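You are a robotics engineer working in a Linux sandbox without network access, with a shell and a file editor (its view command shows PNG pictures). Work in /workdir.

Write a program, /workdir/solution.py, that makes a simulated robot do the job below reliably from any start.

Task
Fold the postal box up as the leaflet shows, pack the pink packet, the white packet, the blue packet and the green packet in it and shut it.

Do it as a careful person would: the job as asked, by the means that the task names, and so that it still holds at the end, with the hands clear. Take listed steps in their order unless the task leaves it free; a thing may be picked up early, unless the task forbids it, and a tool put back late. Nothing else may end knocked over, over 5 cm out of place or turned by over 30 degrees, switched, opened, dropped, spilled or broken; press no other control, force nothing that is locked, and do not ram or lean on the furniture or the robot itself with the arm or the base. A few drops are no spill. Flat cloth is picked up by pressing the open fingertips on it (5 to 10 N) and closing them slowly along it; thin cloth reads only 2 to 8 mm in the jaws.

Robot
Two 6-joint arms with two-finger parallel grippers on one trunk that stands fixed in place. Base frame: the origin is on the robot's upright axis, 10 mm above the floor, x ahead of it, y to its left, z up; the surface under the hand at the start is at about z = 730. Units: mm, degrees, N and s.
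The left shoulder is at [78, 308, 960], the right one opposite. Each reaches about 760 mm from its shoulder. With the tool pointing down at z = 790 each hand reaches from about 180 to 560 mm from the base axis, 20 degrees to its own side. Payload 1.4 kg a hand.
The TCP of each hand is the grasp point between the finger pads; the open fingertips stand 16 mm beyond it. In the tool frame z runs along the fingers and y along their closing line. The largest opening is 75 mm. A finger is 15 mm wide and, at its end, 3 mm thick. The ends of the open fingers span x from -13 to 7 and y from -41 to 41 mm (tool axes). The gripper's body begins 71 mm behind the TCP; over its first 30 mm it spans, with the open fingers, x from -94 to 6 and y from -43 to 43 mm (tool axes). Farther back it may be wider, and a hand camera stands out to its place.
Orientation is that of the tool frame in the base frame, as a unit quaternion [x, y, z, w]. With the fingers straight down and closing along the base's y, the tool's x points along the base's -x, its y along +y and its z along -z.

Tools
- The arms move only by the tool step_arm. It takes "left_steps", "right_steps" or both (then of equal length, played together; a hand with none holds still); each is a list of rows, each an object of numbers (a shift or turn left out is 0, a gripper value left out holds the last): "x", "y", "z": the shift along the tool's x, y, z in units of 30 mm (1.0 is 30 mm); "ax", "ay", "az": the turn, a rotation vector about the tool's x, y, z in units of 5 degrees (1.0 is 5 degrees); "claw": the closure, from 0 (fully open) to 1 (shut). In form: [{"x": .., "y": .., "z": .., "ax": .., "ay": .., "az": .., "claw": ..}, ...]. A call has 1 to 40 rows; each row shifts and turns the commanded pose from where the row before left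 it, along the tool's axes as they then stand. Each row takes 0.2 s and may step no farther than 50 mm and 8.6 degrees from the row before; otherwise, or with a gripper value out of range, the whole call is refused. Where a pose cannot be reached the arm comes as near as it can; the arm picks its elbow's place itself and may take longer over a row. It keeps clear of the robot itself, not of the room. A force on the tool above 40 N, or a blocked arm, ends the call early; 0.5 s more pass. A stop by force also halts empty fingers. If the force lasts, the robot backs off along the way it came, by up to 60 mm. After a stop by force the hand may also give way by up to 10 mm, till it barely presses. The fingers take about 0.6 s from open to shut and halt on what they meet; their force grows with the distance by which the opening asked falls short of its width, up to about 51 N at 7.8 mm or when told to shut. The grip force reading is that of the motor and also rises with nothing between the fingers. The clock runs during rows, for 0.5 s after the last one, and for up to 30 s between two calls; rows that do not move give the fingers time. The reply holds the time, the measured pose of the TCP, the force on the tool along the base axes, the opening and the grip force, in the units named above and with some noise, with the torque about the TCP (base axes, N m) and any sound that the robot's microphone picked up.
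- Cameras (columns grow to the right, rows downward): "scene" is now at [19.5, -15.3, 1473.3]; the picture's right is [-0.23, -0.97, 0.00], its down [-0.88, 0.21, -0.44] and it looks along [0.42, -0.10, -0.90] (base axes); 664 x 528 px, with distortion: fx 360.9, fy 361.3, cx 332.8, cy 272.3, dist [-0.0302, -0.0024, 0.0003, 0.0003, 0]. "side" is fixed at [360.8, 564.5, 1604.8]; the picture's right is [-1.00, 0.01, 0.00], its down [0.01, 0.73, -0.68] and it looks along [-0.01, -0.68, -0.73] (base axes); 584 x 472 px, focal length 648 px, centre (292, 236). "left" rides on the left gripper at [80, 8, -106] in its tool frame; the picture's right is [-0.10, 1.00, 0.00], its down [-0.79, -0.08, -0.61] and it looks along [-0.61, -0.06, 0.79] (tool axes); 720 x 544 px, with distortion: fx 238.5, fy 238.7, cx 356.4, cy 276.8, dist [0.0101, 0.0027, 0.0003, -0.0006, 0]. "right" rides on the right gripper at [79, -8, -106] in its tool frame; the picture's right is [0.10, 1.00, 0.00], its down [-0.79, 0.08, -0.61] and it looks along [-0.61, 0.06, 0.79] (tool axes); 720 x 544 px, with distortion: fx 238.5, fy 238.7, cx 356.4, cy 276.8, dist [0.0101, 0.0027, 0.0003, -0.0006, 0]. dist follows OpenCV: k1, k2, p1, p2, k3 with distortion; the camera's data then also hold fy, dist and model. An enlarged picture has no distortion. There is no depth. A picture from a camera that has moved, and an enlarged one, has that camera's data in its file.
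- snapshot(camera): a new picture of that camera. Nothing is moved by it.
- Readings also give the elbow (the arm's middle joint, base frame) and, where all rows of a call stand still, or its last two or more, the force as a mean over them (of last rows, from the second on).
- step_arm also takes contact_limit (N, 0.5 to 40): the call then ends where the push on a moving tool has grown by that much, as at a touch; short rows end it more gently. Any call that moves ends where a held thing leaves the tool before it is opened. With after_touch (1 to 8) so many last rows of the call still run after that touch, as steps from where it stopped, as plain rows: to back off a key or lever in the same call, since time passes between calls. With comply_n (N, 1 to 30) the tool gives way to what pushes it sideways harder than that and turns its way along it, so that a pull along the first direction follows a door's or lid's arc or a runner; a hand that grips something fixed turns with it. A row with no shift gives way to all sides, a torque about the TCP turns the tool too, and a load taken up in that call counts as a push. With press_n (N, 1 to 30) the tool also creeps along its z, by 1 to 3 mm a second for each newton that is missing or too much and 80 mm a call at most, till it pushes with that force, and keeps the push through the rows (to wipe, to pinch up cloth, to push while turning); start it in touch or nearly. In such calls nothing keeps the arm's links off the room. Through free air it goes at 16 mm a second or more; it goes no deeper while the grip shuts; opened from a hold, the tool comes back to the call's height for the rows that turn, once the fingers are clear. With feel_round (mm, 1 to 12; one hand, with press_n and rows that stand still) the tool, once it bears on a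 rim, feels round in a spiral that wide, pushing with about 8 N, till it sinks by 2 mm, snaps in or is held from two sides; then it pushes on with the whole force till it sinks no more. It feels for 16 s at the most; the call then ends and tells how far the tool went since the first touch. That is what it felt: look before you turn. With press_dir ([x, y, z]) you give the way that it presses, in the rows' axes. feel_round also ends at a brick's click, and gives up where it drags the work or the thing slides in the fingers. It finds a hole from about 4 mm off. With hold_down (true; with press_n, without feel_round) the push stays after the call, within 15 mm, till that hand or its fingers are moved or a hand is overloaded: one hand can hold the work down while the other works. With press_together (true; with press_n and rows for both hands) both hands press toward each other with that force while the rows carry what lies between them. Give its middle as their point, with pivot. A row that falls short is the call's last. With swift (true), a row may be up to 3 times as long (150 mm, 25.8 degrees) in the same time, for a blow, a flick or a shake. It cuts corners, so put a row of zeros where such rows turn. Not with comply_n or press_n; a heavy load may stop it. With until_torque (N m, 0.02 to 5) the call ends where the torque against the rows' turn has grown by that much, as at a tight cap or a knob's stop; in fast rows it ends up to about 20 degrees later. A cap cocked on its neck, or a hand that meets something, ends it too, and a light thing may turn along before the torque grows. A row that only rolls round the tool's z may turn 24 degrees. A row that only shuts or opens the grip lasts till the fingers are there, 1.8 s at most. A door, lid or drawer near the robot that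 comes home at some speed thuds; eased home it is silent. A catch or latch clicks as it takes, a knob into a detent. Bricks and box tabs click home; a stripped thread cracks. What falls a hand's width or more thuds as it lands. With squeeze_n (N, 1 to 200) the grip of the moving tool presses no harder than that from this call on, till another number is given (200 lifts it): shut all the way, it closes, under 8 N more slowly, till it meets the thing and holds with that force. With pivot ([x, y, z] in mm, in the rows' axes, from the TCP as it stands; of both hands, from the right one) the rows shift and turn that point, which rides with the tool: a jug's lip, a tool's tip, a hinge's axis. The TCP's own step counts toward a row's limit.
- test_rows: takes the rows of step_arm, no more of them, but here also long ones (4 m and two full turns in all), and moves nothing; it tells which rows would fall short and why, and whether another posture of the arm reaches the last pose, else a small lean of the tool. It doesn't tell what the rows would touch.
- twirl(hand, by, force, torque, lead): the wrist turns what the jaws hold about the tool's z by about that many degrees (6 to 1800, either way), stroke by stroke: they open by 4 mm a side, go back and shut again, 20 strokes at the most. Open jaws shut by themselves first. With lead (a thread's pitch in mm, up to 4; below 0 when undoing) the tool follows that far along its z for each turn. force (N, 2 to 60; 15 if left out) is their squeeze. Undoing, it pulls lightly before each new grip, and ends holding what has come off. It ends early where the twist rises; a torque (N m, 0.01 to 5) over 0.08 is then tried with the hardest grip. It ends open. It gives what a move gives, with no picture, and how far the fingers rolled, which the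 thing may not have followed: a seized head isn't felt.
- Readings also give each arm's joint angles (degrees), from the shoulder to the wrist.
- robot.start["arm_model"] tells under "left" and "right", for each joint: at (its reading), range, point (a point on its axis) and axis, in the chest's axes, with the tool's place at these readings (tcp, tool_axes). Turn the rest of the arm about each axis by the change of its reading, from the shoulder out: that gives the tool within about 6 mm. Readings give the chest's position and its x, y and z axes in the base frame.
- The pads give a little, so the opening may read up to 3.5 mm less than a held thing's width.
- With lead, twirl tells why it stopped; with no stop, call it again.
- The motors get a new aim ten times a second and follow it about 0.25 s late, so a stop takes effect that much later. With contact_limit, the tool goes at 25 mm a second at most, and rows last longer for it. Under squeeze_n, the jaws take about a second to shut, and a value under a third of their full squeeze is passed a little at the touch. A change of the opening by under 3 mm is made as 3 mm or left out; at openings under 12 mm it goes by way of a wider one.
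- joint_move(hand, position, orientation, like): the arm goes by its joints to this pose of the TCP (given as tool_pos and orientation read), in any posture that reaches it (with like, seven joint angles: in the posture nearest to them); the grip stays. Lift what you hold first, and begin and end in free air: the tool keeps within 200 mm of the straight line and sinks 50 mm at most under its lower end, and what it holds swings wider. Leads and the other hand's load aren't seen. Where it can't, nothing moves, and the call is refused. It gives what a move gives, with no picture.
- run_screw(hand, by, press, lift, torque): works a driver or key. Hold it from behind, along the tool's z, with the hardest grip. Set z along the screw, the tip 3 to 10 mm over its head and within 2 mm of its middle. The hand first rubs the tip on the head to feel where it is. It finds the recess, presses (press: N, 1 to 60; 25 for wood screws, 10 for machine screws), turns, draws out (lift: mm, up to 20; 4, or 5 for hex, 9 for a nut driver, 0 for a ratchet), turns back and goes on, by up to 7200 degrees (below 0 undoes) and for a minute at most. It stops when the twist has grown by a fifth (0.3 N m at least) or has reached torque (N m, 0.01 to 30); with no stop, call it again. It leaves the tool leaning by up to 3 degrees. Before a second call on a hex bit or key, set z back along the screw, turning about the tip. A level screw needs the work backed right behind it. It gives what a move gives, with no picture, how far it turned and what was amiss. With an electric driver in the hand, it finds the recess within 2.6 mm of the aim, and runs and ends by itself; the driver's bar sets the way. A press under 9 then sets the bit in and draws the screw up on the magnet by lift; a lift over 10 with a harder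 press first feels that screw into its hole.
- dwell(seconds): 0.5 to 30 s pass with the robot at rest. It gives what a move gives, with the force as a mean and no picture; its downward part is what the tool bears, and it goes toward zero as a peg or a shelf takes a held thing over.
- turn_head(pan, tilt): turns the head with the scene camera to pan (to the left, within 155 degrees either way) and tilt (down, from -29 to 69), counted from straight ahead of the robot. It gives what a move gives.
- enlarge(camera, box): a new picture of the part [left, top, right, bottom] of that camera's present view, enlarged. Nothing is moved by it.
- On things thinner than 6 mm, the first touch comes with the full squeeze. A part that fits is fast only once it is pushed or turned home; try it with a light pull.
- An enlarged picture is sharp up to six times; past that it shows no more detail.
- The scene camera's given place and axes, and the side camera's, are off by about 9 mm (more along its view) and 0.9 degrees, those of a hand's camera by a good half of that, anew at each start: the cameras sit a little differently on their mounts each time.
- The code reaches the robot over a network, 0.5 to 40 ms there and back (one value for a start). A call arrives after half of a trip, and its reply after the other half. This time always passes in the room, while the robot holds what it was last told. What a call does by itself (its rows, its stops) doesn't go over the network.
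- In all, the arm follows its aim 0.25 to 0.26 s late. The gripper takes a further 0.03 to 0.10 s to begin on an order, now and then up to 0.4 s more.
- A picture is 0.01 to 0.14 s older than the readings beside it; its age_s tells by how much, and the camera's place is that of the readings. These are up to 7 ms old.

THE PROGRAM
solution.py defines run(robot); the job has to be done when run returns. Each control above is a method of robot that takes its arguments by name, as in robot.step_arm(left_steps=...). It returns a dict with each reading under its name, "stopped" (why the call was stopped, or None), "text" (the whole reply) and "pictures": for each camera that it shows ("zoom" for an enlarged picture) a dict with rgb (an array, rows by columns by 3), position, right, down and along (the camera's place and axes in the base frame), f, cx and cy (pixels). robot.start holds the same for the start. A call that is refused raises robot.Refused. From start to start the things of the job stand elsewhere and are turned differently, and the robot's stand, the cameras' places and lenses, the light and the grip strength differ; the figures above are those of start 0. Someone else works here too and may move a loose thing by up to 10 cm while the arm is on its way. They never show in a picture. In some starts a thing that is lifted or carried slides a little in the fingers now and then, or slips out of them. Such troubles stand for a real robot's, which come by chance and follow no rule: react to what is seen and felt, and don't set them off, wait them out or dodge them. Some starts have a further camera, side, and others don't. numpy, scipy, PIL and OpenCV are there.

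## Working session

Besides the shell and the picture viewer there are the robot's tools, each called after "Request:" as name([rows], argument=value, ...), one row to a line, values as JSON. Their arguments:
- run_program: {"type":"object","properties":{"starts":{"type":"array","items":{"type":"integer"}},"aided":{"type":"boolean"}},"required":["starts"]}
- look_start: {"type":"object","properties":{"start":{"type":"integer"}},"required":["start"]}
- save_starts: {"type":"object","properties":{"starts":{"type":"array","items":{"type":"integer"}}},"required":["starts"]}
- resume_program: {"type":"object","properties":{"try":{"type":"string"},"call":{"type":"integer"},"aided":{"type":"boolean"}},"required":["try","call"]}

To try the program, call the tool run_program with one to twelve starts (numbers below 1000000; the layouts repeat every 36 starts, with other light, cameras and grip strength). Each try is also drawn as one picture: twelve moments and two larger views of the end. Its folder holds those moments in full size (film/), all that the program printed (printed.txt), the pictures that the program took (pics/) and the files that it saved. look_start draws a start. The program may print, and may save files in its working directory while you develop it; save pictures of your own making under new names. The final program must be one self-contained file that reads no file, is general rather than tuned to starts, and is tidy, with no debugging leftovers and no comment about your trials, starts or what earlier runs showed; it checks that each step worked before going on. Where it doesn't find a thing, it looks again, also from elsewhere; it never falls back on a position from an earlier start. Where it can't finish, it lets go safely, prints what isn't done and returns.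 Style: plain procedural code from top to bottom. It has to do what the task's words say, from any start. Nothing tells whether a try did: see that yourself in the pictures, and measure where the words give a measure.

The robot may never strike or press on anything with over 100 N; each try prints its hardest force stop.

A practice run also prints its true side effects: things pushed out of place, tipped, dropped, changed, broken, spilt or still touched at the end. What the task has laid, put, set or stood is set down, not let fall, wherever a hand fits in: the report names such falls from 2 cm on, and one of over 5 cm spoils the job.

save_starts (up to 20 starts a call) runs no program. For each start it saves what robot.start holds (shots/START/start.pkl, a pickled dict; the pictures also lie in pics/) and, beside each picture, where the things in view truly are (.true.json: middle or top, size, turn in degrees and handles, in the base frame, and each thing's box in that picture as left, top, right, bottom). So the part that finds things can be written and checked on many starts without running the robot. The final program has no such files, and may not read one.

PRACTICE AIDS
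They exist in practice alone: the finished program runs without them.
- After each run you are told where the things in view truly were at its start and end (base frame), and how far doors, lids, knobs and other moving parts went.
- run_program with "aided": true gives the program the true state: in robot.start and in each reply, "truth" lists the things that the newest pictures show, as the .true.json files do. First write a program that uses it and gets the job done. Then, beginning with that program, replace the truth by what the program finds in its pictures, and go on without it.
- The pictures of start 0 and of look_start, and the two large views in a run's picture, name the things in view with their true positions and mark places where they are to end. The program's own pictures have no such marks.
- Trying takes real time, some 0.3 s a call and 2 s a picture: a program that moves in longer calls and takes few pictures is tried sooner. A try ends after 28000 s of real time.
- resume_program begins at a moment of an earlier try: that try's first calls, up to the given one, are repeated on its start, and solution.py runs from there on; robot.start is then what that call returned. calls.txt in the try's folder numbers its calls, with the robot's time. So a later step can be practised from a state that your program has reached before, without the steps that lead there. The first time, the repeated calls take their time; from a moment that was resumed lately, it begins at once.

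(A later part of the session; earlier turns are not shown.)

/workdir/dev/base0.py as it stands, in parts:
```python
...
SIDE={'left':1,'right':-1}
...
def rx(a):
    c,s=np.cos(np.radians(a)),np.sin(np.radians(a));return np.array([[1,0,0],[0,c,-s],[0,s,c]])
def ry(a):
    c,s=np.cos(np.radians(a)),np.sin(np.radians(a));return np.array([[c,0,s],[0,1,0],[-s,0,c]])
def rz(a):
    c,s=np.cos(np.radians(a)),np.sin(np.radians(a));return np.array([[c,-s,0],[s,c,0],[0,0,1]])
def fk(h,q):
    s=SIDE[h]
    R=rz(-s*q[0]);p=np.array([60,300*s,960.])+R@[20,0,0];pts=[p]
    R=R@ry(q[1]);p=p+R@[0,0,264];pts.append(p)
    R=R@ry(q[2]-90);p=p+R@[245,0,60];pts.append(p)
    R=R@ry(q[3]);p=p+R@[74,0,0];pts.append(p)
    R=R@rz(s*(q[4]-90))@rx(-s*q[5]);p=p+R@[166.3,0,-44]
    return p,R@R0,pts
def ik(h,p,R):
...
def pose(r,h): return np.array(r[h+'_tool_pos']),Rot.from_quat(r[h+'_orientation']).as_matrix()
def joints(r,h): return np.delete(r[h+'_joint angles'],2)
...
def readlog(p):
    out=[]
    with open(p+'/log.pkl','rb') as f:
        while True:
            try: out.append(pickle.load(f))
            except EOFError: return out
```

Request:
run_program(starts=[25], aided=true)

```text
start 25: the program ran to its end; ended at 167 s after 143 calls; force stops 0; side effects: none; picture: runs/006_start25/film.png
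truly, at the start (base frame, mm): postal box middle [399.0, -1.0, 736.0], turned 151.0 degrees; packet middle [579.0, 335.0, 748.0], turned -2.0 degrees; postal box inside top [398.0, -2.0, 738.0], turned 151.0 degrees; packet middle [517.0, 255.0, 744.0], turned 3.0 degrees; packet middle [587.0, 162.0, 745.0], turned -153.0 degrees; packet middle [694.0, 255.0, 749.0], turned -61.0 degrees; postal box back wall middle [344.0, -103.0, 736.0], turned to -0.0 degrees (shut 90.0, open 0.0); postal box right back ear middle [229.0, -40.0, 736.0], turned to 0.0 degrees (shut 90.0, open 0.0); postal box lid middle [291.0, -200.0, 736.0], turned to 0.0 degrees (shut 90.0, open 0.0); postal box right side middle [284.0, 61.0, 736.0], turned to 0.0 degrees (shut 90.0, open 0.0); postal box right lid wing middle [183.0, -145.0, 736.0], turned to 0.0 degrees (shut 90.0, open 0.0); postal box left back ear middle [459.0, -164.0, 736.0], turned to 0.0 degrees (shut 90.0, open 0.0); postal box left side middle [514.0, -63.0, 736.0], turned to 0.0 degrees (shut 90.0, open 0.0); postal box right front ear middle [340.0, 165.0, 736.0], turned to -0.0 degrees (shut 90.0, open 0.0); postal box left lid wing middle [395.0, -260.0, 736.0], turned to 0.0 degrees (shut 90.0, open 0.0); postal box front wall middle [454.0, 101.0, 736.0], turned to -0.0 degrees (shut 90.0, open 0.0)
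truly, at the end (base frame, mm): postal box middle [399.0, -1.0, 736.0], turned 151.0 degrees; packet middle [579.0, 335.0, 748.0], turned -2.0 degrees; postal box inside top [398.0, -2.0, 738.0], turned 151.0 degrees; packet middle [517.0, 255.0, 744.0], turned 3.0 degrees; packet middle [587.0, 162.0, 745.0], turned -153.0 degrees; packet middle [694.0, 255.0, 749.0], turned -61.0 degrees; postal box right front ear middle [340.0, 165.0, 736.0], turned to -0.0 degrees (shut 90.0, open 0.0); postal box inner wall middle [480.0, 148.0, 736.0], turned to 0.0 degrees (shut 90.0, open 0.0); postal box wall top middle [467.0, 125.0, 736.0], turned to -0.0 degrees (shut 90.0, open 0.0); postal box front wall middle [454.0, 101.0, 736.0], turned to -0.0 degrees (shut 90.0, open 0.0); postal box right side middle [284.0, 61.0, 736.0], turned to 0.0 degrees (shut 90.0, open 0.0); postal box left front ear middle [570.0, 40.0, 736.0], turned to -0.0 degrees (shut 90.0, open 0.0); postal box left side middle [514.0, -63.0, 736.0], turned to 0.0 degrees (shut 90.0, open 0.0); postal box right back ear middle [229.0, -40.0, 736.0], turned to 0.0 degrees (shut 90.0, open 0.0); postal box back wall middle [344.0, -103.0, 736.0], turned to -0.0 degrees (shut 90.0, open 0.0); link plug middle [726.0, 394.0, 742.0], turned -127.0 degrees
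truly, parts that move: postal box back wall turns from 90 (shut) to 0 (open) degrees: -0 at the start, -0 to -0 on the way, -0 at the end; postal box right back ear turns from 90 (shut) to 0 (open) degrees: 0 at the start, 0 to 0 on the way, 0 at the end; postal box lid turns from 90 (shut) to 0 (open) degrees: 0 at the start, 0 to 0 on the way, 0 at the end; postal box right side turns from 90 (shut) to 0 (open) degrees: 0 at the start, 0 to 0 on the way, 0 at the end; postal box right lid wing turns from 90 (shut) to 0 (open) degrees: 0 at the start, 0 to 0 on the way, 0 at the end; postal box left back ear turns from 90 (shut) to 0 (open) degrees: 0 at the start, 0 to 0 on the way, 0 at the end; postal box left side turns from 90 (shut) to 0 (open) degrees: 0 at the start, 0 to 0 on the way, 0 at the end; postal box right front ear turns from 90 (shut) to 0 (open) degrees: -0 at the start, -0 to -0 on the way, -0 at the end
```

```bash
cd /workdir; d=$(ls -d runs/* | tail -1); echo $d; ls -la $d; cat $d/o.txt | cut -c1-130 | sed -n '1,8p;30,36p;48,60p'; python3 -c "
import cv2,glob,numpy as np
f=sorted(glob.glob('$d/pics/*zoom.png'))[-4:]+sorted(glob.glob('$d/pics/*scene.png'))[-1:]+sorted(glob.glob('$d/pics/*side.png'))[-1:]
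print(f)
ims=[(255*(cv2.resize(cv2.imread(x),(664,524))/255.)**.6).astype('u1') for x in f]
cv2.imwrite('dev/a.png',np.vstack([np.hstack(ims[:3]),np.hstack(ims[3:])]))
"; df -h . | tail -1
```

```text
runs/006_start25
total 95772
drwxr-xr-x 4 agent agent     4096 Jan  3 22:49 .
drwxr-xr-x 6 agent agent     4096 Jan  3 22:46 ..
-rw-r--r-- 1 agent agent     2780 Jan  1  1970 calls.txt
drwxr-xr-x 2 agent agent     4096 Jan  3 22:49 film
-rw-r--r-- 1 agent agent  1177891 Jan  1  1970 film.png
-rw-r--r-- 1 agent agent 96852634 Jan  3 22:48 log.pkl
-rw-r--r-- 1 agent agent     5125 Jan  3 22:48 o.txt
drwxr-xr-x 2 agent agent     4096 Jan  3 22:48 pics
-rw-r--r-- 1 agent agent        0 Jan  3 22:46 printed.txt
-rw-r--r-- 1 agent agent     5018 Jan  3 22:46 solution.py
left 2.2 None [ 280.  520. 1020.] [-2.8  1.  -0.5] [-0.1 -0.8  1.1 -0.8  0.5 -0.5] [-2.5, -2.1, -2.5]
right 6.1 None [ 280. -520. 1020.] [ 0.9 -1.3 -1.8] [-0.  -0.2  0.6 -0.9  0.1  0.4] [-3.2, 4.0, -2.3]
left 12.1 None [313.4 -83.1 896.1] [-1.9  1.7  2.9] [-0.1 -1.3  1.4 -0.6 -0.8  0.4] [-2.5, 5.9, -1.9]
left 15.7 None [276.9 119.2 965.7] [ 3.2 -0.4 -1.3] [ 0.3  0.6 -0.5 -0.2  0.7 -0.3] [2.8, -0.6, 1.5]
left 17.2 None [290.5  87.7 955.2] [-0.7  2.5  0.1] [-0.5 -0.7  0.7 -0.4 -0.5 -0.7] [-3.2, 2.5, -2.0]
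left 19.4 None [317.1 133.8 900.2] [ 0.9 -1.3  1.2] [-0.1  0.5 -0.9  0.8 -0.5 -0.6] [0.3, -0.7, 1.4]
left 24.4 None [344.6 -62.1 951.6] [-0.8  1.6  0.8] [-0.3 -0.6  0.4 -0.  -0.7  0.5] [-2.2, 5.9, -1.6]
left 26.1 None [383.7   4.1 884.4] [ 2.3  0.  -4.7] [-0.1  1.3 -1.   0.6  0.5 -0. ] [2.3, -2.9, -0.4]
right 95.3 None [362.7  78.  828.5] [-2.5 -3.1  2. ] [-0.1 -0.9  0.5  1.  -0.7  0.7] [-1.8, -4.4, 1.6]
right 98.7 None [264.8 -93.  897. ] [ 3.3  3.9 -0.3] [ 0.4  0.7 -0.3 -0.9  0.5 -0.4] [1.9, 3.4, -0.5]
right 100.9 None [423.5  40.5 871.8] [ 0.4 -0.3  3.6] [ 0.1 -1.   1.  -0.7  0.7  0.4] [-7.6, -5.7, -1.2]
right 104.6 None [347.9 -22.9 848.3] [ 0.6  0.3 -4.9] [-0.1  1.1 -0.5 -0.  -0.2 -0.5] [2.4, 1.7, -1.2]
right 106.6 None [ 429.3 -147.8  872.5] [-2.5 -0.8  0.4] [-0.  -1.2  1.7 -1.2  0.3  0.4] [-8.0, 0.7, 0.7]
right 108.8 None [375.7  -5.6 898.6] [-1.1 -1.1  2.8] [-0.1 -1.1  1.2 -0.8 -0.2 -0.1] [-8.9, -4.1, 0.0]
right 111.3 None [425.6 -22.4 932.3] [-0.1  0.8  1.6] [ 0.2 -0.5  0.3 -0.4  0.4  0.5] [-10.4, -2.8, -2.2]
right 151.5 None [ 280. -520. 1020.] [-0.5  4.1 -1.7] [-0.  -1.3  2.  -1.1 -0.7  0.5] [-2.2, 4.5, -2.9]
right 157.2 None [ 420.  200. 1000.] [ 1.8 -3.1 -1.5] [-0.1 -0.3  0.3  0.5  0.6  0.6] [-2.0, -3.5, 1.0]
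right 163.8 None [ 420.  200. 1000.] [-1.5  1.5  6.3] [ 0.3 -0.8 -0.1  0.4  0.7 -0.4] [-2.1, -1.9, 0.4]
['runs/006_start25/pics/155_zoom.png', 'runs/006_start25/pics/157_zoom.png', 'runs/006_start25/pics/160_zoom.png', 'runs/006_start25/pics/163_zoom.png', 'runs/006_start25/pics/164_scene.png', 'runs/006_start25/pics/165_side.png']
/dev/vda        252G  1.8G   80G   3% /
```

View /workdir/dev/a.png

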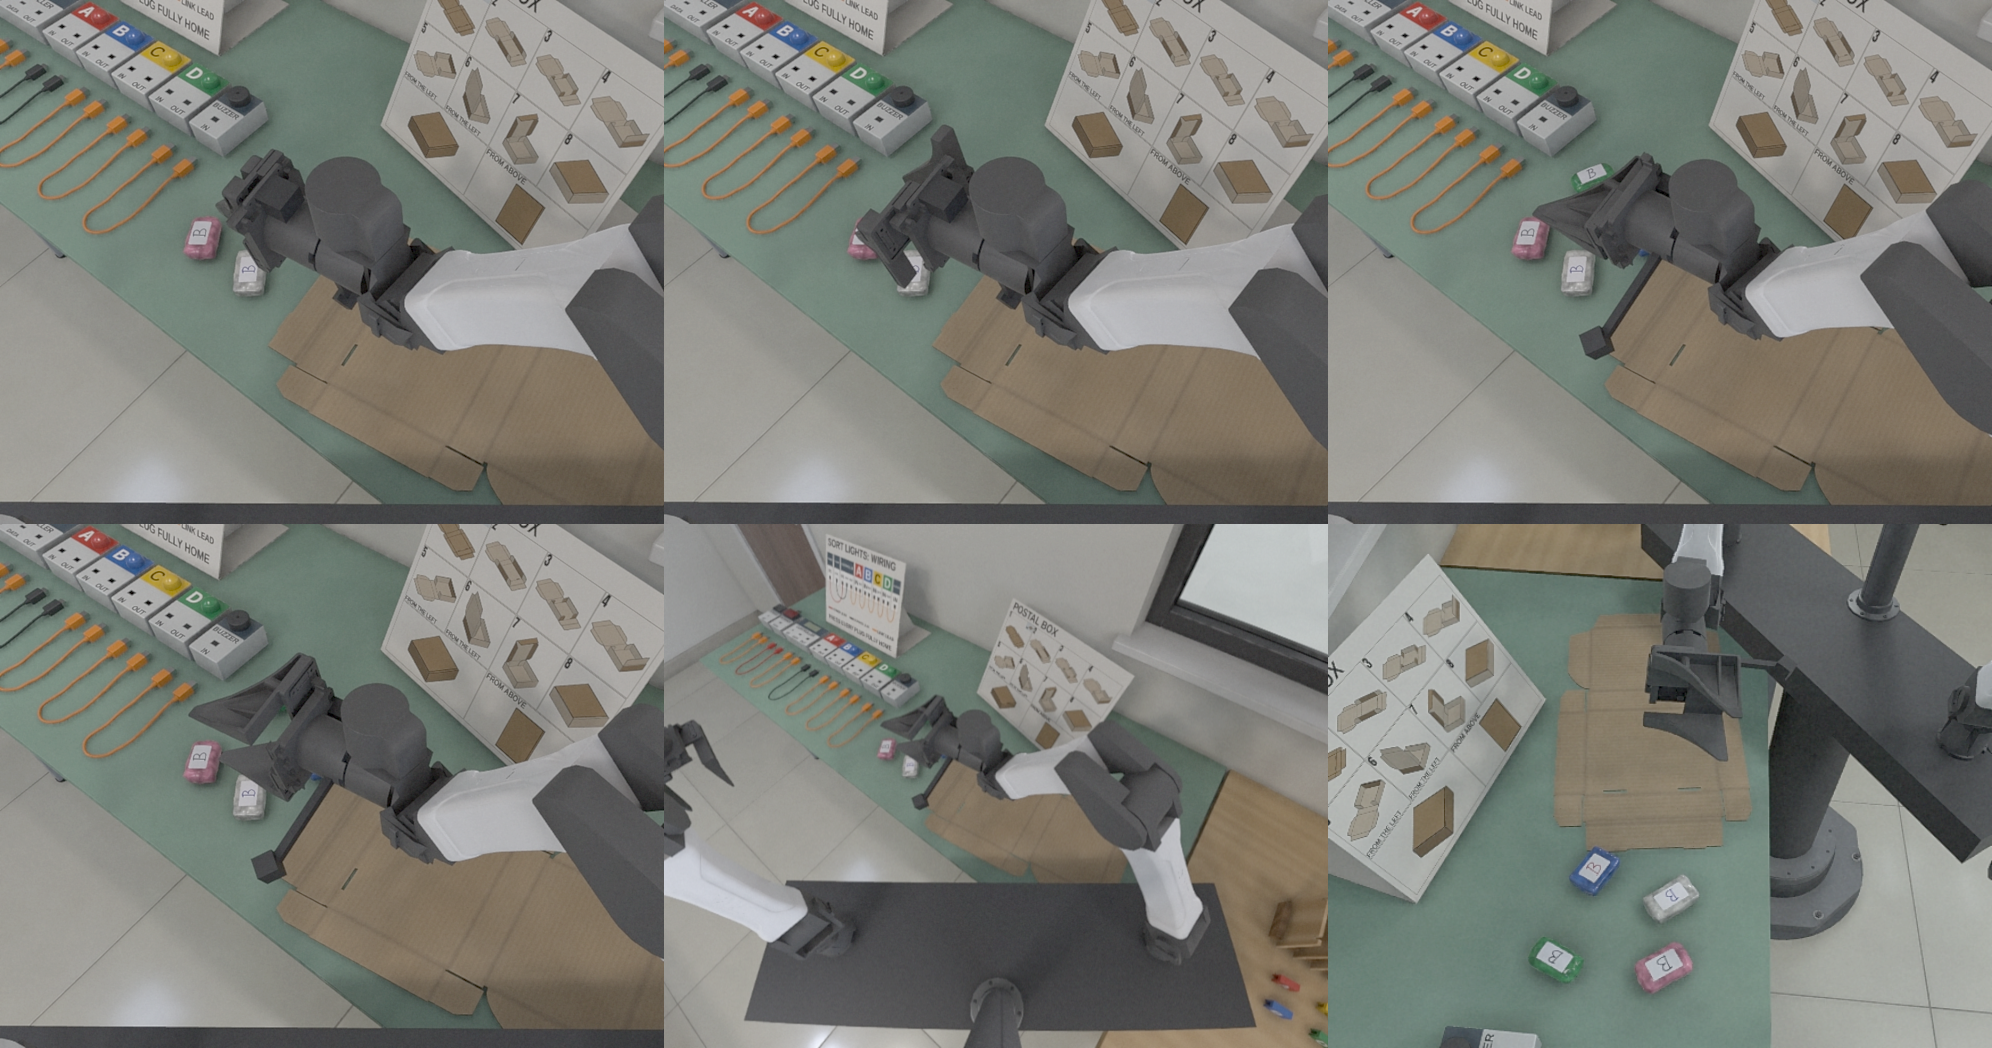

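```bash
cd /workdir && cat > dev/vis0.py <<'E'
from base0 import *
from scipy.optimize import least_squares
HALF=[(191.8,0),(191.8,41.5),(194.6,43),(194.6,75),(191.8,76.5),(191.8,100.6),(139.6,104.3),(139.6,110),(147.8,110),(147.8,143),(129.5,153.3),(88.2,153.3),(88.2,155),(-88.2,155),(-88.2,153.3),(-122.5,153.3),(-143,143.5),(-143,111),(-146,110),(-156,122),(-170,133),(-188,143.3),(-290,143.3),(-305,103.6),(-312.6,103.6),(-312.6,98),(-352.5,86.5),(-352.5,0)]
OUT=np.array(HALF+[(a,-b) for a,b in HALF[-2:0:-1]])
def samples(poly,step=4,minlen=9):
    P=[];N=[];I=[]
    for i,(a,b) in enumerate(zip(poly,np.roll(poly,-1,0))):
        L=np.linalg.norm(b-a)
        if L<minlen: continue
        d=(b-a)/L
        for t in np.linspace(3,L-3,max(2,int(L/step))):
            P.append([*(a+d*t),3]);N.append([d[1],-d[0],0]);I.append(i)
    return np.array(P),np.array(N),np.array(I)
OP,ON,OI=samples(OUT)
def T(R,p):
    M=np.eye(4);M[:3,:3]=R;M[:3,3]=p;return M
def X(x): return T(Rot.from_rotvec(np.radians(x[3:6])).as_matrix(),x[:3])
def unX(M): return np.r_[M[:3,3],np.degrees(Rot.from_matrix(M[:3,:3]).as_rotvec())]
def ap(M,P): return P@M[:3,:3].T+M[:3,3]
inv=np.linalg.inv
def campose(c):
    return T(Rot.from_matrix(np.array([c['right'],c['down'],c['along']]).T).as_matrix(),c['position'])
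def pix(c,P):
    z=np.maximum(P[...,2],1);x=P[...,0]/z;y=P[...,1]/z
    if 'dist' in c:
        k1,k2,p1,p2,k3=c['dist'];r=np.minimum(x*x+y*y,5);g=1+k1*r+k2*r*r+k3*r**3
        x,y=x*g+2*p1*x*y+p2*(r+2*x*x),y*g+p1*(r+2*y*y)+2*p2*x*y
    return np.stack([c['cx']+c['f']*x,c['cy']+c.get('fy',c['f'])*y],-1)-0.5
def samp(im,xy):
    xy=np.asarray(xy,'f4');sh=xy.shape[:-1]
    if xy.ndim==2: xy=xy[None]
    o=cv2.remap(im,xy[...,0],xy[...,1],cv2.INTER_LINEAR,borderMode=cv2.BORDER_CONSTANT,borderValue=0)
    return o.reshape(sh+im.shape[2:])
def prep(c):
    f=cv2.GaussianBlur(c['rgb'].astype('f4'),(0,0),.8)+2
    rg=np.log(f[...,0]/f[...,1]);gb=np.log(f[...,1]/f[...,2])
    tab=(rg<-.17)&(f[...,1]>25);card=(rg>.12)&(gb>.15)&(f[...,0]>30)
    k=np.exp(np.median(rg[tab])) if tab.any() else .7
    return f[...,0]-k*f[...,1],card.astype('f4'),tab.astype('f4')
def trace(c,pr,M,reach):
    a,card,tab=pr
    Pc=ap(M,OP);p=pix(c,Pc);t=pix(c,ap(M,OP+np.cross([0,0,1],ON)))-p
    n=np.stack([t[:,1],-t[:,0]],1);n/=np.linalg.norm(n,axis=1,keepdims=True)+1e-9
    n*=np.sign(((pix(c,ap(M,OP+ON))-p)*n).sum(1))[:,None]
    th=np.maximum(((pix(c,ap(M,OP-[0,0,3]))-p)*n).sum(1),0)
    s=np.arange(-reach,reach+.1,.5)
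    g=p[:,None]+s[None,:,None]*n[:,None]
    nn=n[:,None]
    d=samp(a,g-nn*.75)-samp(a,g+nn*.75)
    ok=(samp(card,g-nn*2.5)>.9)&(samp(tab,g+nn*(3+th[:,None,None]))>.9)
    sc=d*ok*(1-.5*np.abs(s)/reach)
    j=np.clip(sc.argmax(1),1,len(s)-2);i=np.arange(len(p))
    for _ in range(2): j=np.clip(j+(d[i,j+1]>d[i,j])-(d[i,j-1]>d[i,j]).astype(int),1,len(s)-2)
    good=(sc[i,j]>2)&(Pc[:,2]>20)
    off=s[j]+.25*np.clip((d[i,j+1]-d[i,j-1])/(2*d[i,j]-d[i,j+1]-d[i,j-1]+1e-6),-1,1)
    return np.flatnonzero(good),(p+off[:,None]*n)[good],n[good]
def fit(c,M,reaches=(40,30,20,12,8,5,4)):
    pr=prep(c)
    for reach in reaches:
        i,q,n=trace(c,pr,M,reach)
        f=lambda x:np.r_[((pix(c,ap(X(x)@M,OP[i]))-q)*n).sum(1),x[:3]*reach/40]
        r=least_squares(f,np.zeros(6),loss='cauchy',f_scale=reach/8)
        M=X(r.x)@M
    return M,i,q,n,r.fun[:-3]
def truebox(things):
    th={t['name']:t for t in things}
    A=[[0,0]];B=[th['postal box']['centre'][:2]]
    for n,p in {'left side':(0,-106.5),'right side':(0,106.5),'front wall':(91.6,0),'back wall':(-91.6,0)}.items():
        if 'postal box '+n in th: A.append(p);B.append(th['postal box '+n]['pivot'][:2])
    A=np.array(A)@[1,1j];B=np.array(B)@[1,1j]
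    a=np.angle(((B-B.mean())*np.conj(A-A.mean())).sum()+1e4*np.exp(1j*np.radians(th['postal box']['yaw']-90)))
    c=(B-A*np.exp(1j*a)).mean()
    return T(rz(np.degrees(a)),[c.real,c.imag,(th['postal box']['centre'][2]-1.5+th['postal box']['foot_top_z'][0])/2])
E
cat > dev/t.py <<'E'
from vis0 import *
np.set_printoptions(precision=2)
L=readlog('../runs/006_start25')
B=truebox(L[0][2]['truth']);print(unX(B))
D=[];last=L[0][2];ims=[];prev=last
for n,k,r in L:
    if n=='step_arm': prev=last;last=r
    if n in('snapshot','enlarge') and k['camera']!='side':
        h=k['camera'];c=list(r['pictures'].values())[0]
        if n=='enlarge' and len(D)>3: continue
        C=campose(c)
        M,i,q,nn,res=fit(c,inv(C)@B)
        Ct=B@inv(M)
        if h=='scene':
            print(h,len(i),np.median(np.abs(res)).round(2),unX(inv(C)@Ct));continue
        H=T(*pose(last,h)[::-1])
        Ht=Ct@inv(C)@H
        if len(D)%3==0: print(h,len(i),np.median(np.abs(res)).round(2),Ht[:3,3]-H[:3,3],unX(inv(H)@Ht)[3:],unX(inv(H)@C))
        D.append(dict(h=h,q=joints(last,h),q0=joints(prev,h),H=H,C=C,Ct=Ct,i=i,px=q,n=nn,res=res,c={a:b for a,b in c.items() if a!='rgb'},B=B))
        im=c['rgb'][...,::-1].copy()
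        for p in pix(c,ap(M,OP)): cv2.circle(im,tuple(np.clip(p,-1e4,1e4).round().astype(int)),1,(0,0,255),-1)
        for p in q: cv2.circle(im,tuple(p.round().astype(int)),1,(0,255,255),-1)
        ims.append(cv2.resize(im,(540,408)))
pickle.dump(D,open('cal25.pkl','wb'))
cv2.imwrite('a.png',np.vstack([np.hstack([ims[i] for i in r]) for r in ((0,9,23),(30,48,49))]))
E
cd dev; python3 t.py
```

```text
[399.    -0.8  734.75   0.     0.    61.35]
scene 299 0.12 [-4.11 -0.6   7.89  0.8  -0.16 -0.15]
scene 330 0.12 [-3.43 -2.62  7.82  0.68 -0.2  -0.13]
left 202 0.22 [-3.92 -8.86 -8.9 ] [-2.27 -1.57 -1.89] [  79.78    8.33 -105.14  -28.55  -31.2    91.7 ]
scene 172 0.09 [-2.77  2.01  8.26  0.97 -0.23 -0.17]
scene 197 0.12 [-3.16 -1.33  8.02  0.76 -0.21 -0.12]
scene 169 0.1 [-0.37 -1.17  7.58  0.79 -0.43 -0.1 ]
left 170 0.12 [ 4.86 -0.2   3.09] [ 1.91 -0.7  -0.67] [  79.78    8.82 -105.11  -28.46  -31.54   91.76]
left 251 0.14 [ 0.5  -9.32  0.04] [-2.07 -1.44 -1.06] [  79.92    8.42 -104.86  -28.5   -31.27   91.79]
left 218 0.11 [  4.48   2.89 -10.62] [ 2.17 -1.39  0.07] [  79.99    8.25 -105.19  -28.52  -31.47   91.73]
left 258 0.17 [-0.21 -9.12 -8.56] [-1.71 -2.16 -0.66] [  79.96    8.4  -105.23  -28.54  -31.36   91.68]
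left 219 0.14 [-6.08 -5.87 -2.34] [-1.89  2.07  0.27] [  79.98    8.31 -105.04  -28.43  -31.15   91.87]
left 296 0.18 [ 1.55 -8.02 -2.95] [-1.92 -1.39 -0.01] [  79.93    8.41 -104.92  -28.59  -31.39   91.83]
left 263 0.17 [  0.12 -10.76  -1.04] [-1.81 -1.68 -0.32] [  80.17    8.23 -105.14  -28.63  -31.33   91.78]
left 262 0.18 [  0.05 -10.41  -1.24] [-1.87 -1.64 -0.35] [  79.88    8.35 -104.94  -28.58  -31.41   91.76]
scene 249 0.11 [-4.01  0.14  7.51  0.86 -0.16 -0.15]
right 190 0.15 [ 3.3  11.28 -4.86] [ 0.28 -0.25 -3.59] [  78.28   -7.32 -105.66  -30.57  -27.74   81.04]
right 200 0.13 [3.92 7.99 1.32] [ 0.46 -0.32 -4.43] [  78.83   -7.11 -105.65  -30.66  -27.82   80.95]
right 177 0.12 [ 3.6   0.37 -0.42] [ 0.43 -0.85 -4.19] [  78.68   -6.88 -106.22  -30.55  -27.72   81.  ]
right 204 0.18 [-3.85 11.6  -5.  ] [ 0.48  0.14 -3.68] [  78.74   -7.29 -105.8   -30.56  -27.77   81.07]
right 174 0.1 [ 5.52  3.15 -0.85] [ 0.18 -0.44 -4.3 ] [  78.84   -6.58 -105.99  -30.59  -27.88   81.  ]
right 128 0.11 [ 6.25  0.92 -3.57] [ 0.14 -0.35 -4.3 ] [  78.63   -7.36 -106.08  -30.66  -27.73   80.95]
right 215 0.12 [5.36 6.51 2.23] [ 0.73 -0.4  -4.23] [  78.42   -7.12 -105.97  -30.51  -27.73   81.  ]
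right 284 0.16 [ 0.95 -0.77 -4.65] [ 0.2  -0.92 -4.33] [  78.71   -7.53 -105.87  -30.75  -27.65   81.04]
scene 98 0.11 [ 1.95  1.65  5.63  0.98 -0.58 -0.08]
```

View /workdir/dev/a.png

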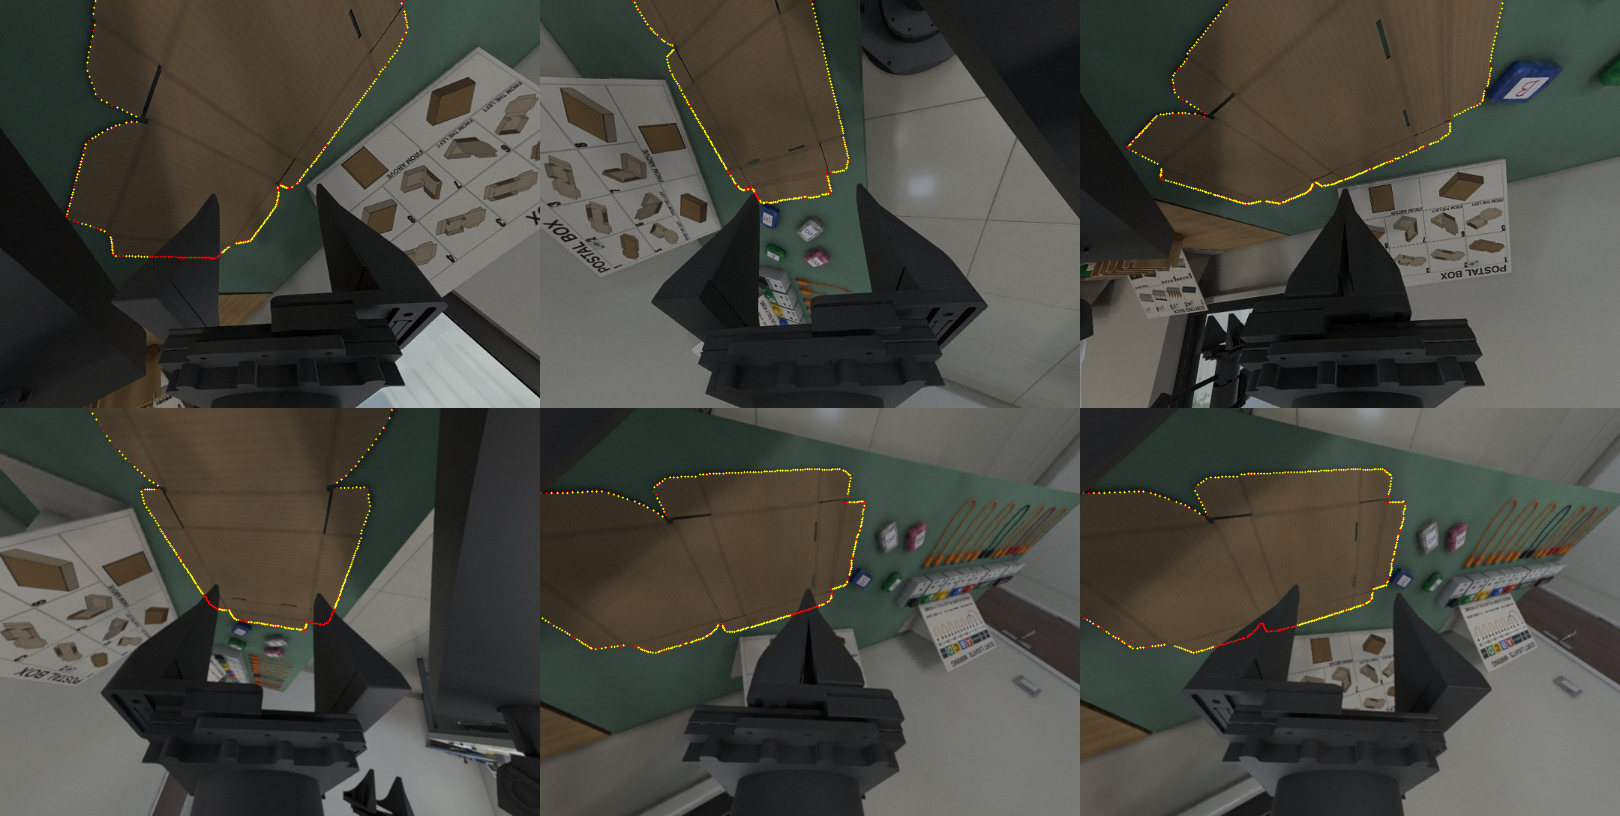

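```bash
cd /workdir/dev && cat > t2.py <<'E'
from vis0 import *
np.set_printoptions(precision=2)
D=pickle.load(open('cal25.pkl','rb'))
def frames(h,q):
    s=SIDE[h]
    R=rz(-s*q[0]);o=np.array([60,300*s,960.]);P=[o];A=[[0,0,-s]]
    p=o+R@[20,0,0];P.append(p);A.append(R[:,1])
    R=R@ry(q[1]);p=p+R@[0,0,264];P.append(p);A.append(R[:,1])
    R=R@ry(q[2]-90);p=p+R@[245,0,60];P.append(p);A.append(R[:,1])
    R=R@ry(q[3]);p=p+R@[74,0,0];P.append(p);A.append(s*R[:,2])
    R=R@rz(s*(q[4]-90))@rx(-s*q[5]);P.append(p);A.append(-s*R[:,0])
    return np.array(P),np.array(A),R
def grav(h,q):
    P,A,R=frames(h,q)
    ms=[(1,1.3,(P[1]+P[2])/2),(2,1.,(P[2]+P[3])/2),(3,.45,P[4]),(4,.35,P[4]+R[:,0]*10),(5,.6,P[4]+R@[75,0,-10])]
    t=np.zeros(6)
    for k,m,c in ms:
        for j in range(k+1): t[j]+=A[j]@np.cross((c-P[j])/1e3,[0,0,-9.81*m])
    return t
for h in SIDE:
    d=[x for x in D if x['h']==h]
    mount=X(np.mean([unX(inv(x['H'])@x['C']) for x in d],0))
    for x in d:
        H=x['C']@inv(mount);x['qq']=ik(h,H[:3,3],H[:3,:3]);x['g']=grav(h,x['qq'])
    def model(p,x):
        q=x['qq']+p[:6]+p[12:18]*x['g']+p[18:24]*np.sign(x['g'])+p[24:30]*np.sign(x['q']-x['q0'])
        pp,R,_=fk(h,q)
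        return T(np.eye(3),[60,300*SIDE[h],900])@X(p[30:36])@T(np.eye(3),[-60,-300*SIDE[h],-900])@T(R,pp)@mount@X(p[6:12])
    d=d[:22]
    for name,idx in (('off',range(12)),('flex',range(18)),('flex+gsign',range(24)),('+dir',range(30)),('+base',range(36))):
        idx=list(idx)
        def f(v):
            p=np.zeros(36);p[idx]=v
            return np.r_[np.concatenate([unX(mount@inv(model(p,x))@x['Ct']@inv(mount))*[1,1,1,4,4,4] for x in d]),v*.1]
        r=least_squares(f,np.zeros(len(idx)),loss='soft_l1')
        e=r.fun[:6*len(d)].reshape(-1,6)/[1,1,1,4,4,4]
        print(h,name,e.std(0))
        if name in('+dir',): print(r.x.reshape(-1,6));pp=r.x
    for x in d:
        H=x['Ct']@inv(mount@X(pp[6:12]))
        print(ik(h,H[:3,3],H[:3,:3])-x['qq'],x['g'][1:],np.sign(x['q']-x['q0']).astype(int))
E
python3 t2.py
```

```text
left off [1.91 2.28 1.71 0.37 0.24 0.22]
left flex [1.31 1.81 1.08 0.4  0.26 0.23]
left flex+gsign [1.24 1.8  1.1  0.41 0.28 0.2 ]
left +dir [1.18 1.72 1.01 0.4  0.29 0.17]
[[ 0.98 -1.62  1.55 -4.16  1.25  1.89]
 [-0.77  2.56  6.56  0.68  0.17  0.31]
 [-0.    0.19  0.03 -0.09  0.7   2.54]
 [-0.   -1.63  1.55  0.25 -0.02 -0.1 ]
 [-0.02 -0.11 -0.12  0.04  0.03 -0.13]]
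left +base [0.83 1.1  0.87 0.2  0.19 0.09]
[ 1.27 -2.15  5.17 -5.3   1.6   2.25] [10.34  4.88  0.2  -0.19  0.02] [ 1  1 -1 -1  1 -1]
[ 1.2  -2.76  3.2  -3.68  1.47  2.1 ] [ 3.9   5.13  0.48  0.19 -0.03] [-1 -1  1 -1 -1  1]
[ 1.11 -2.75  4.14 -4.42  1.4   2.28] [ 6.    4.83  0.15  0.04 -0.01] [ 1  1 -1  1  1  1]
[ 1.03 -2.45  1.96 -2.12  1.21  1.6 ] [ 2.7   5.12  0.93  0.05 -0.04] [-1 -1  1 -1 -1  1]
[ 0.91 -1.19  2.53 -3.15  1.12  1.94] [ 9.55  5.07  0.37 -0.21  0.03] [ 1  1 -1  1  1 -1]
[ 1.03 -1.33  2.39 -3.21  1.41  1.53] [8.08 5.03 0.67 0.01 0.01] [-1 -1  1 -1 -1  1]
[ 1.23 -1.49  2.34 -3.28  1.48  1.81] [ 5.48  4.87  0.75 -0.08  0.02] [ 0 -1  1 -1  1  1]
[ 0.72 -2.72  4.63 -4.87  0.98  1.76] [ 8.24  4.95  0.26  0.14 -0.02] [-1  1 -1  1 -1  1]
[ 0.89 -2.12  3.27 -3.77  1.28  2.16] [8.29 4.66 0.09 0.1  0.  ] [ 1  1  1 -1 -1 -1]
[-0.13 -3.08  4.27 -4.52  0.44  0.83] [ 3.3   5.01  0.35  0.17 -0.02] [-1 -1  1 -1  1  1]
[ 1.09 -1.53  3.55 -4.52  1.44  2.04] [ 8.8   4.66  0.31 -0.1   0.01] [ 1  1 -1 -1  1 -1]
[ 1.07 -2.01  4.3  -4.79  1.22  2.1 ] [ 9.76  4.47 -0.07 -0.12  0.02] [-1  1 -1  1  1  1]
[ 1.25 -2.33  4.67 -5.18  1.75  2.25] [ 8.66  4.89  0.21  0.05 -0.01] [ 1 -1  1 -1 -1 -1]
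[ 1.33 -1.64  3.3  -3.97  1.41  2.16] [ 8.26  4.93  0.28 -0.12  0.01] [-1 -1  1 -1  1  1]
[ 0.62 -2.52  4.86 -5.32  1.15  1.78] [ 8.92  4.31 -0.07  0.21 -0.  ] [-1  1  1  1 -1  1]
[ 0.83 -1.92  2.85 -3.39  1.26  1.82] [7.53 4.59 0.16 0.19 0.01] [ 1 -1  1 -1 -1 -1]
[ 0.6  -1.46  1.97 -2.67  1.1   1.43] [ 6.12  4.27  0.81 -0.04  0.03] [ 1 -1  1 -1  1  1]
[ 0.21 -2.03  4.63 -5.94  0.49  1.42] [ 7.76  3.75 -0.02  0.35 -0.04] [-1  1 -1  1 -1  1]
[ 0.81 -2.05  3.31 -4.13  1.23  1.91] [ 6.58  4.88  0.47  0.16 -0.01] [ 1 -1  1 -1  1 -1]
[ 1.1  -1.66  3.51 -4.39  1.4   1.93] [ 8.44  4.82  0.51 -0.18  0.03] [ 1  1 -1 -1  1 -1]
[ 1.35 -1.44  3.01 -4.1   1.57  1.76] [ 7.91  4.67  0.64 -0.02  0.01] [-1 -1  1 -1 -1  1]
[ 1.44 -1.75  2.76 -3.69  1.56  1.83] [5.89 5.16 0.69 0.02 0.  ] [-1 -1  1  1 -1  1]
right off [2.21 1.5  1.41 0.41 0.28 0.27]
right flex [2.23 1.46 1.43 0.34 0.31 0.24]
right flex+gsign [2.2  1.39 1.44 0.35 0.32 0.22]
right +dir [2.04 1.38 1.43 0.35 0.29 0.23]
[[ 0.23 -0.45 -0.19 -0.01  0.08 -3.35]
 [-1.44  1.91  6.87 -0.23  0.22 -0.57]
 [ 0.    0.08  0.05  0.67  0.32 -3.78]
 [-0.   -0.45 -0.19 -0.06  0.1   0.16]
 [ 0.02 -0.22 -0.12 -0.04  0.05 -0.07]]
right +base [0.87 0.99 0.68 0.24 0.19 0.13]
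[ 0.41 -0.82  0.24  0.29  0.41 -3.27] [ 6.65  4.63  0.62  0.04 -0.01] [ 1 -1  1 -1 -1  1]
[-0.    1.06 -2.23  1.17 -0.33 -3.78] [11.51  4.77  0.13  0.09 -0.01] [-1  1 -1  1 -1 -1]
[ 0.53  1.38 -2.26  0.94  0.06 -2.47] [ 9.63  4.5  -0.2  -0.12  0.01] [ 1 -1  1  1  1 -1]
[ 0.16  1.11 -1.73  1.12  0.   -3.06] [ 8.48  4.35  0.19 -0.17  0.01] [ 1 -1  1 -1  1 -1]
[-0.21  0.06 -0.98  1.56 -0.5  -3.82] [ 9.44  4.4   0.57 -0.25  0.03] [ 1  1 -1 -1  1 -1]
[ 1.38  0.24 -0.69  0.63  0.83 -2.56] [ 4.58  4.9   0.51 -0.08  0.01] [-1 -1  1  1 -1  1]
[ 0.18 -0.51  0.55 -0.42  0.33 -3.35] [11.6   4.88  0.19  0.11 -0.01] [-1  1 -1  1 -1 -1]
[ 0.32 -0.51  0.34  0.13  0.31 -3.62] [ 6.37  4.43  0.79  0.01 -0.03] [ 1 -1  1 -1  1  1]
[ 0.45 -1.35  0.63 -0.09  0.61 -2.77] [ 8.61  4.38  0.16  0.3  -0.03] [-1  1 -1  1 -1 -1]
[ 0.28 -1.21  1.32 -1.32  0.27 -2.8 ] [ 9.33  4.51 -0.05  0.26 -0.  ] [ 1  1 -1  1  1  1]
[ 0.26 -0.85  0.77 -0.4   0.36 -3.28] [10.07  4.93  0.24  0.27 -0.03] [-1  1 -1 -1 -1 -1]
[ 1.03  0.58 -0.62  0.12  0.55 -2.07] [ 8.75  4.72  0.02 -0.12  0.01] [ 1 -1  1  1  1 -1]
[ 0.2  -0.63  0.52 -0.2   0.21 -3.56] [10.23  5.1   0.41  0.09 -0.01] [-1  1 -1 -1 -1  1]
[ 0.99  0.05 -0.12 -0.21  0.58 -2.11] [ 7.08  4.81  0.19 -0.08  0.01] [ 1 -1  1  1  1 -1]
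[ 0.15 -0.47  0.31 -0.05  0.06 -3.55] [ 9.45  4.91  0.25  0.04 -0.01] [-1  1 -1 -1 -1  1]
[ 0.32 -0.86  0.45 -0.06  0.38 -3.33] [ 8.11  4.46  0.35  0.23 -0.03] [-1 -1  1 -1 -1  1]
[ 0.11  0.22 -0.52  0.36 -0.19 -3.13] [10.96  4.67 -0.02 -0.17  0.02] [ 1  1 -1  1  1 -1]
[-0.04 -0.32  0.4  -0.17  0.01 -3.71] [11.43  4.87  0.17  0.2  -0.02] [-1  1 -1 -1 -1  1]
[ 0.06  0.58 -1.44  1.51 -0.13 -3.1 ] [ 8.65  4.31  0.38 -0.27  0.03] [ 1 -1  1 -1  1 -1]
[ 0.82 -0.84 -0.46  0.98  0.34 -3.  ] [3.   4.58 0.81 0.01 0.03] [-1 -1  1 -1 -1 -1]
[ 0.92 -0.29 -0.34  0.27  0.95 -2.78] [ 4.89  5.21  0.6   0.04 -0.  ] [ 1  1 -1  1  1  1]
[ 1.34 -0.01  0.04 -0.    1.24 -2.48] [ 5.56  5.33  0.66  0.03 -0.03] [ 1  1 -1  1  1  1]
```

```bash
cd /workdir/dev && cat > t3.py <<'E'
from vis0 import *
np.set_printoptions(precision=2)
D=pickle.load(open('cal25.pkl','rb'))
# intrinsics + outline refinement with free poses
d=D[:22]+D[25:47]
nv=len(HALF)
def outline(v):
    H=np.array(HALF)+v.reshape(-1,2)
    O=np.vstack([H,H[-2:0:-1]*[1,-1]])
    a=OUT[OI];b=np.roll(OUT,-1,0)[OI];t=(np.linalg.norm(OP[:,:2]-a,axis=1)/np.linalg.norm(b-a,axis=1))[:,None]
    return np.c_[O[OI]*(1-t)+np.roll(O,-1,0)[OI]*t,OP[:,2]]
def res(x,g,p):
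    c=dict(x['c']);k=g[:4] if x['h']=='left' else g[4:8]
    c['f']*=1+k[0]/100;c['fy']*=1+k[0]/100;c['cx']+=k[1];c['cy']+=k[2]
    M=X(p)@inv(x['Ct'])@x['B']
    return ((pix(c,ap(M,outline(g[8:])[x['i']]))-x['px'])*x['n']).sum(1)+k[3]
g=np.zeros(8+2*nv);P=np.zeros((len(d),6))
def jac(f,x):
    r=f(x);return r,np.array([(f(x+e*1e-3)-r)/1e-3 for e in np.eye(len(x))]).T
for it in range(4):
    n=len(g)+P.size;A=np.zeros((n,n));b=np.zeros(n);al=[]
    for k,x in enumerate(d):
        r,J=jac(lambda v:res(x,v[:len(g)],v[len(g):]),np.r_[g,P[k]]);w=1/(1+(r/.3)**2);al+=list(r)
        i=np.r_[np.arange(len(g)),len(g)+6*k+np.arange(6)]
        A[np.ix_(i,i)]+=J.T@(J*w[:,None]);b[i]+=J.T@(r*w)
    i=np.arange(8,len(g));A[i,i]+=.3;b[i]+=.3*g[8:]
    s=-np.linalg.solve(A,b);g+=s[:len(g)];P+=s[len(g):].reshape(-1,6)
    print(np.median(np.abs(al)),g[:8])
print([tuple(map(float,x)) for x in (np.array(HALF)+g[8:].reshape(-1,2)).round(1)])
for x,p in zip(d,P): x['Ct']=x['Ct']@inv(X(p))
pickle.dump(d,open('cal25b.pkl','wb'))
E
python3 t3.py; sed -i 's/cal25.pkl/cal25b.pkl/; s/name in(.+dir.,)/name in("+base",)/; s/^    for x in d:\n        H=x..Ct/XX/' t2.py; python3 t2.py | grep -v '\] \['
```

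```text
0.15046583904997285 [ 0.03  0.06  0.08  0.   -0.08  0.13 -0.03  0.1 ]
0.0848579210913038 [ 0.02  0.07  0.05  0.   -0.08  0.16  0.02  0.11]
0.08033502908011966 [ 0.03  0.06  0.05  0.   -0.09  0.17  0.03  0.11]
0.07990504717858553 [ 0.03  0.06  0.06  0.   -0.09  0.17  0.02  0.11]
[(192.6, -0.0), (192.6, 41.5), (195.5, 43.0), (195.5, 75.0), (192.6, 76.5), (192.6, 100.8), (139.6, 104.0), (139.6, 110.0), (148.2, 110.0), (148.1, 142.5), (128.4, 152.5), (88.2, 152.5), (88.2, 154.4), (-88.2, 154.5), (-88.2, 152.5), (-123.4, 152.6), (-143.5, 142.6), (-143.5, 111.0), (-146.8, 109.3), (-155.7, 121.3), (-170.7, 132.2), (-189.5, 141.9), (-290.3, 142.0), (-305.4, 103.7), (-312.6, 103.6), (-312.4, 97.4), (-352.3, 85.4), (-352.3, 0.0)]
left off [1.63 1.56 2.01 0.23 0.24 0.19]
left flex [1.   1.07 1.06 0.27 0.21 0.21]
left flex+gsign [0.97 1.15 1.1  0.24 0.22 0.18]
left +dir [0.93 1.16 1.07 0.23 0.21 0.13]
left +base [0.38 0.34 0.21 0.04 0.07 0.06]
[[ 0.25  0.18  0.25 -2.87  0.75  1.48]
 [-0.55  0.37  9.56  0.57  0.21  0.15]
 [-0.    0.05  0.03  0.23  1.11  2.23]
 [ 0.    0.18  0.25  0.03  0.02 -0.02]
 [-0.12 -0.03 -0.02 -0.02 -0.04 -0.05]
 [-7.09  2.08  1.83 -0.12 -1.1  -0.24]]
right off [1.39 0.92 1.17 0.28 0.2  0.2 ]
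right flex [1.29 0.84 1.17 0.26 0.21 0.18]
right flex+gsign [1.24 0.82 1.17 0.24 0.24 0.17]
right +dir [1.15 0.78 1.17 0.22 0.23 0.13]
right +base [0.21 0.23 0.23 0.04 0.05 0.05]
[[-0.23  0.1   0.13 -0.65 -0.69 -4.02]
 [-1.78  2.72  5.19 -0.26  0.09 -0.45]
 [ 0.    0.04  0.01  0.29  1.07 -0.22]
 [-0.    0.1   0.13  0.09  0.05  0.02]
 [-0.13 -0.04 -0.02 -0.02 -0.02 -0.04]
 [-1.94  4.14  0.21 -0.06 -0.87 -0.23]]
```

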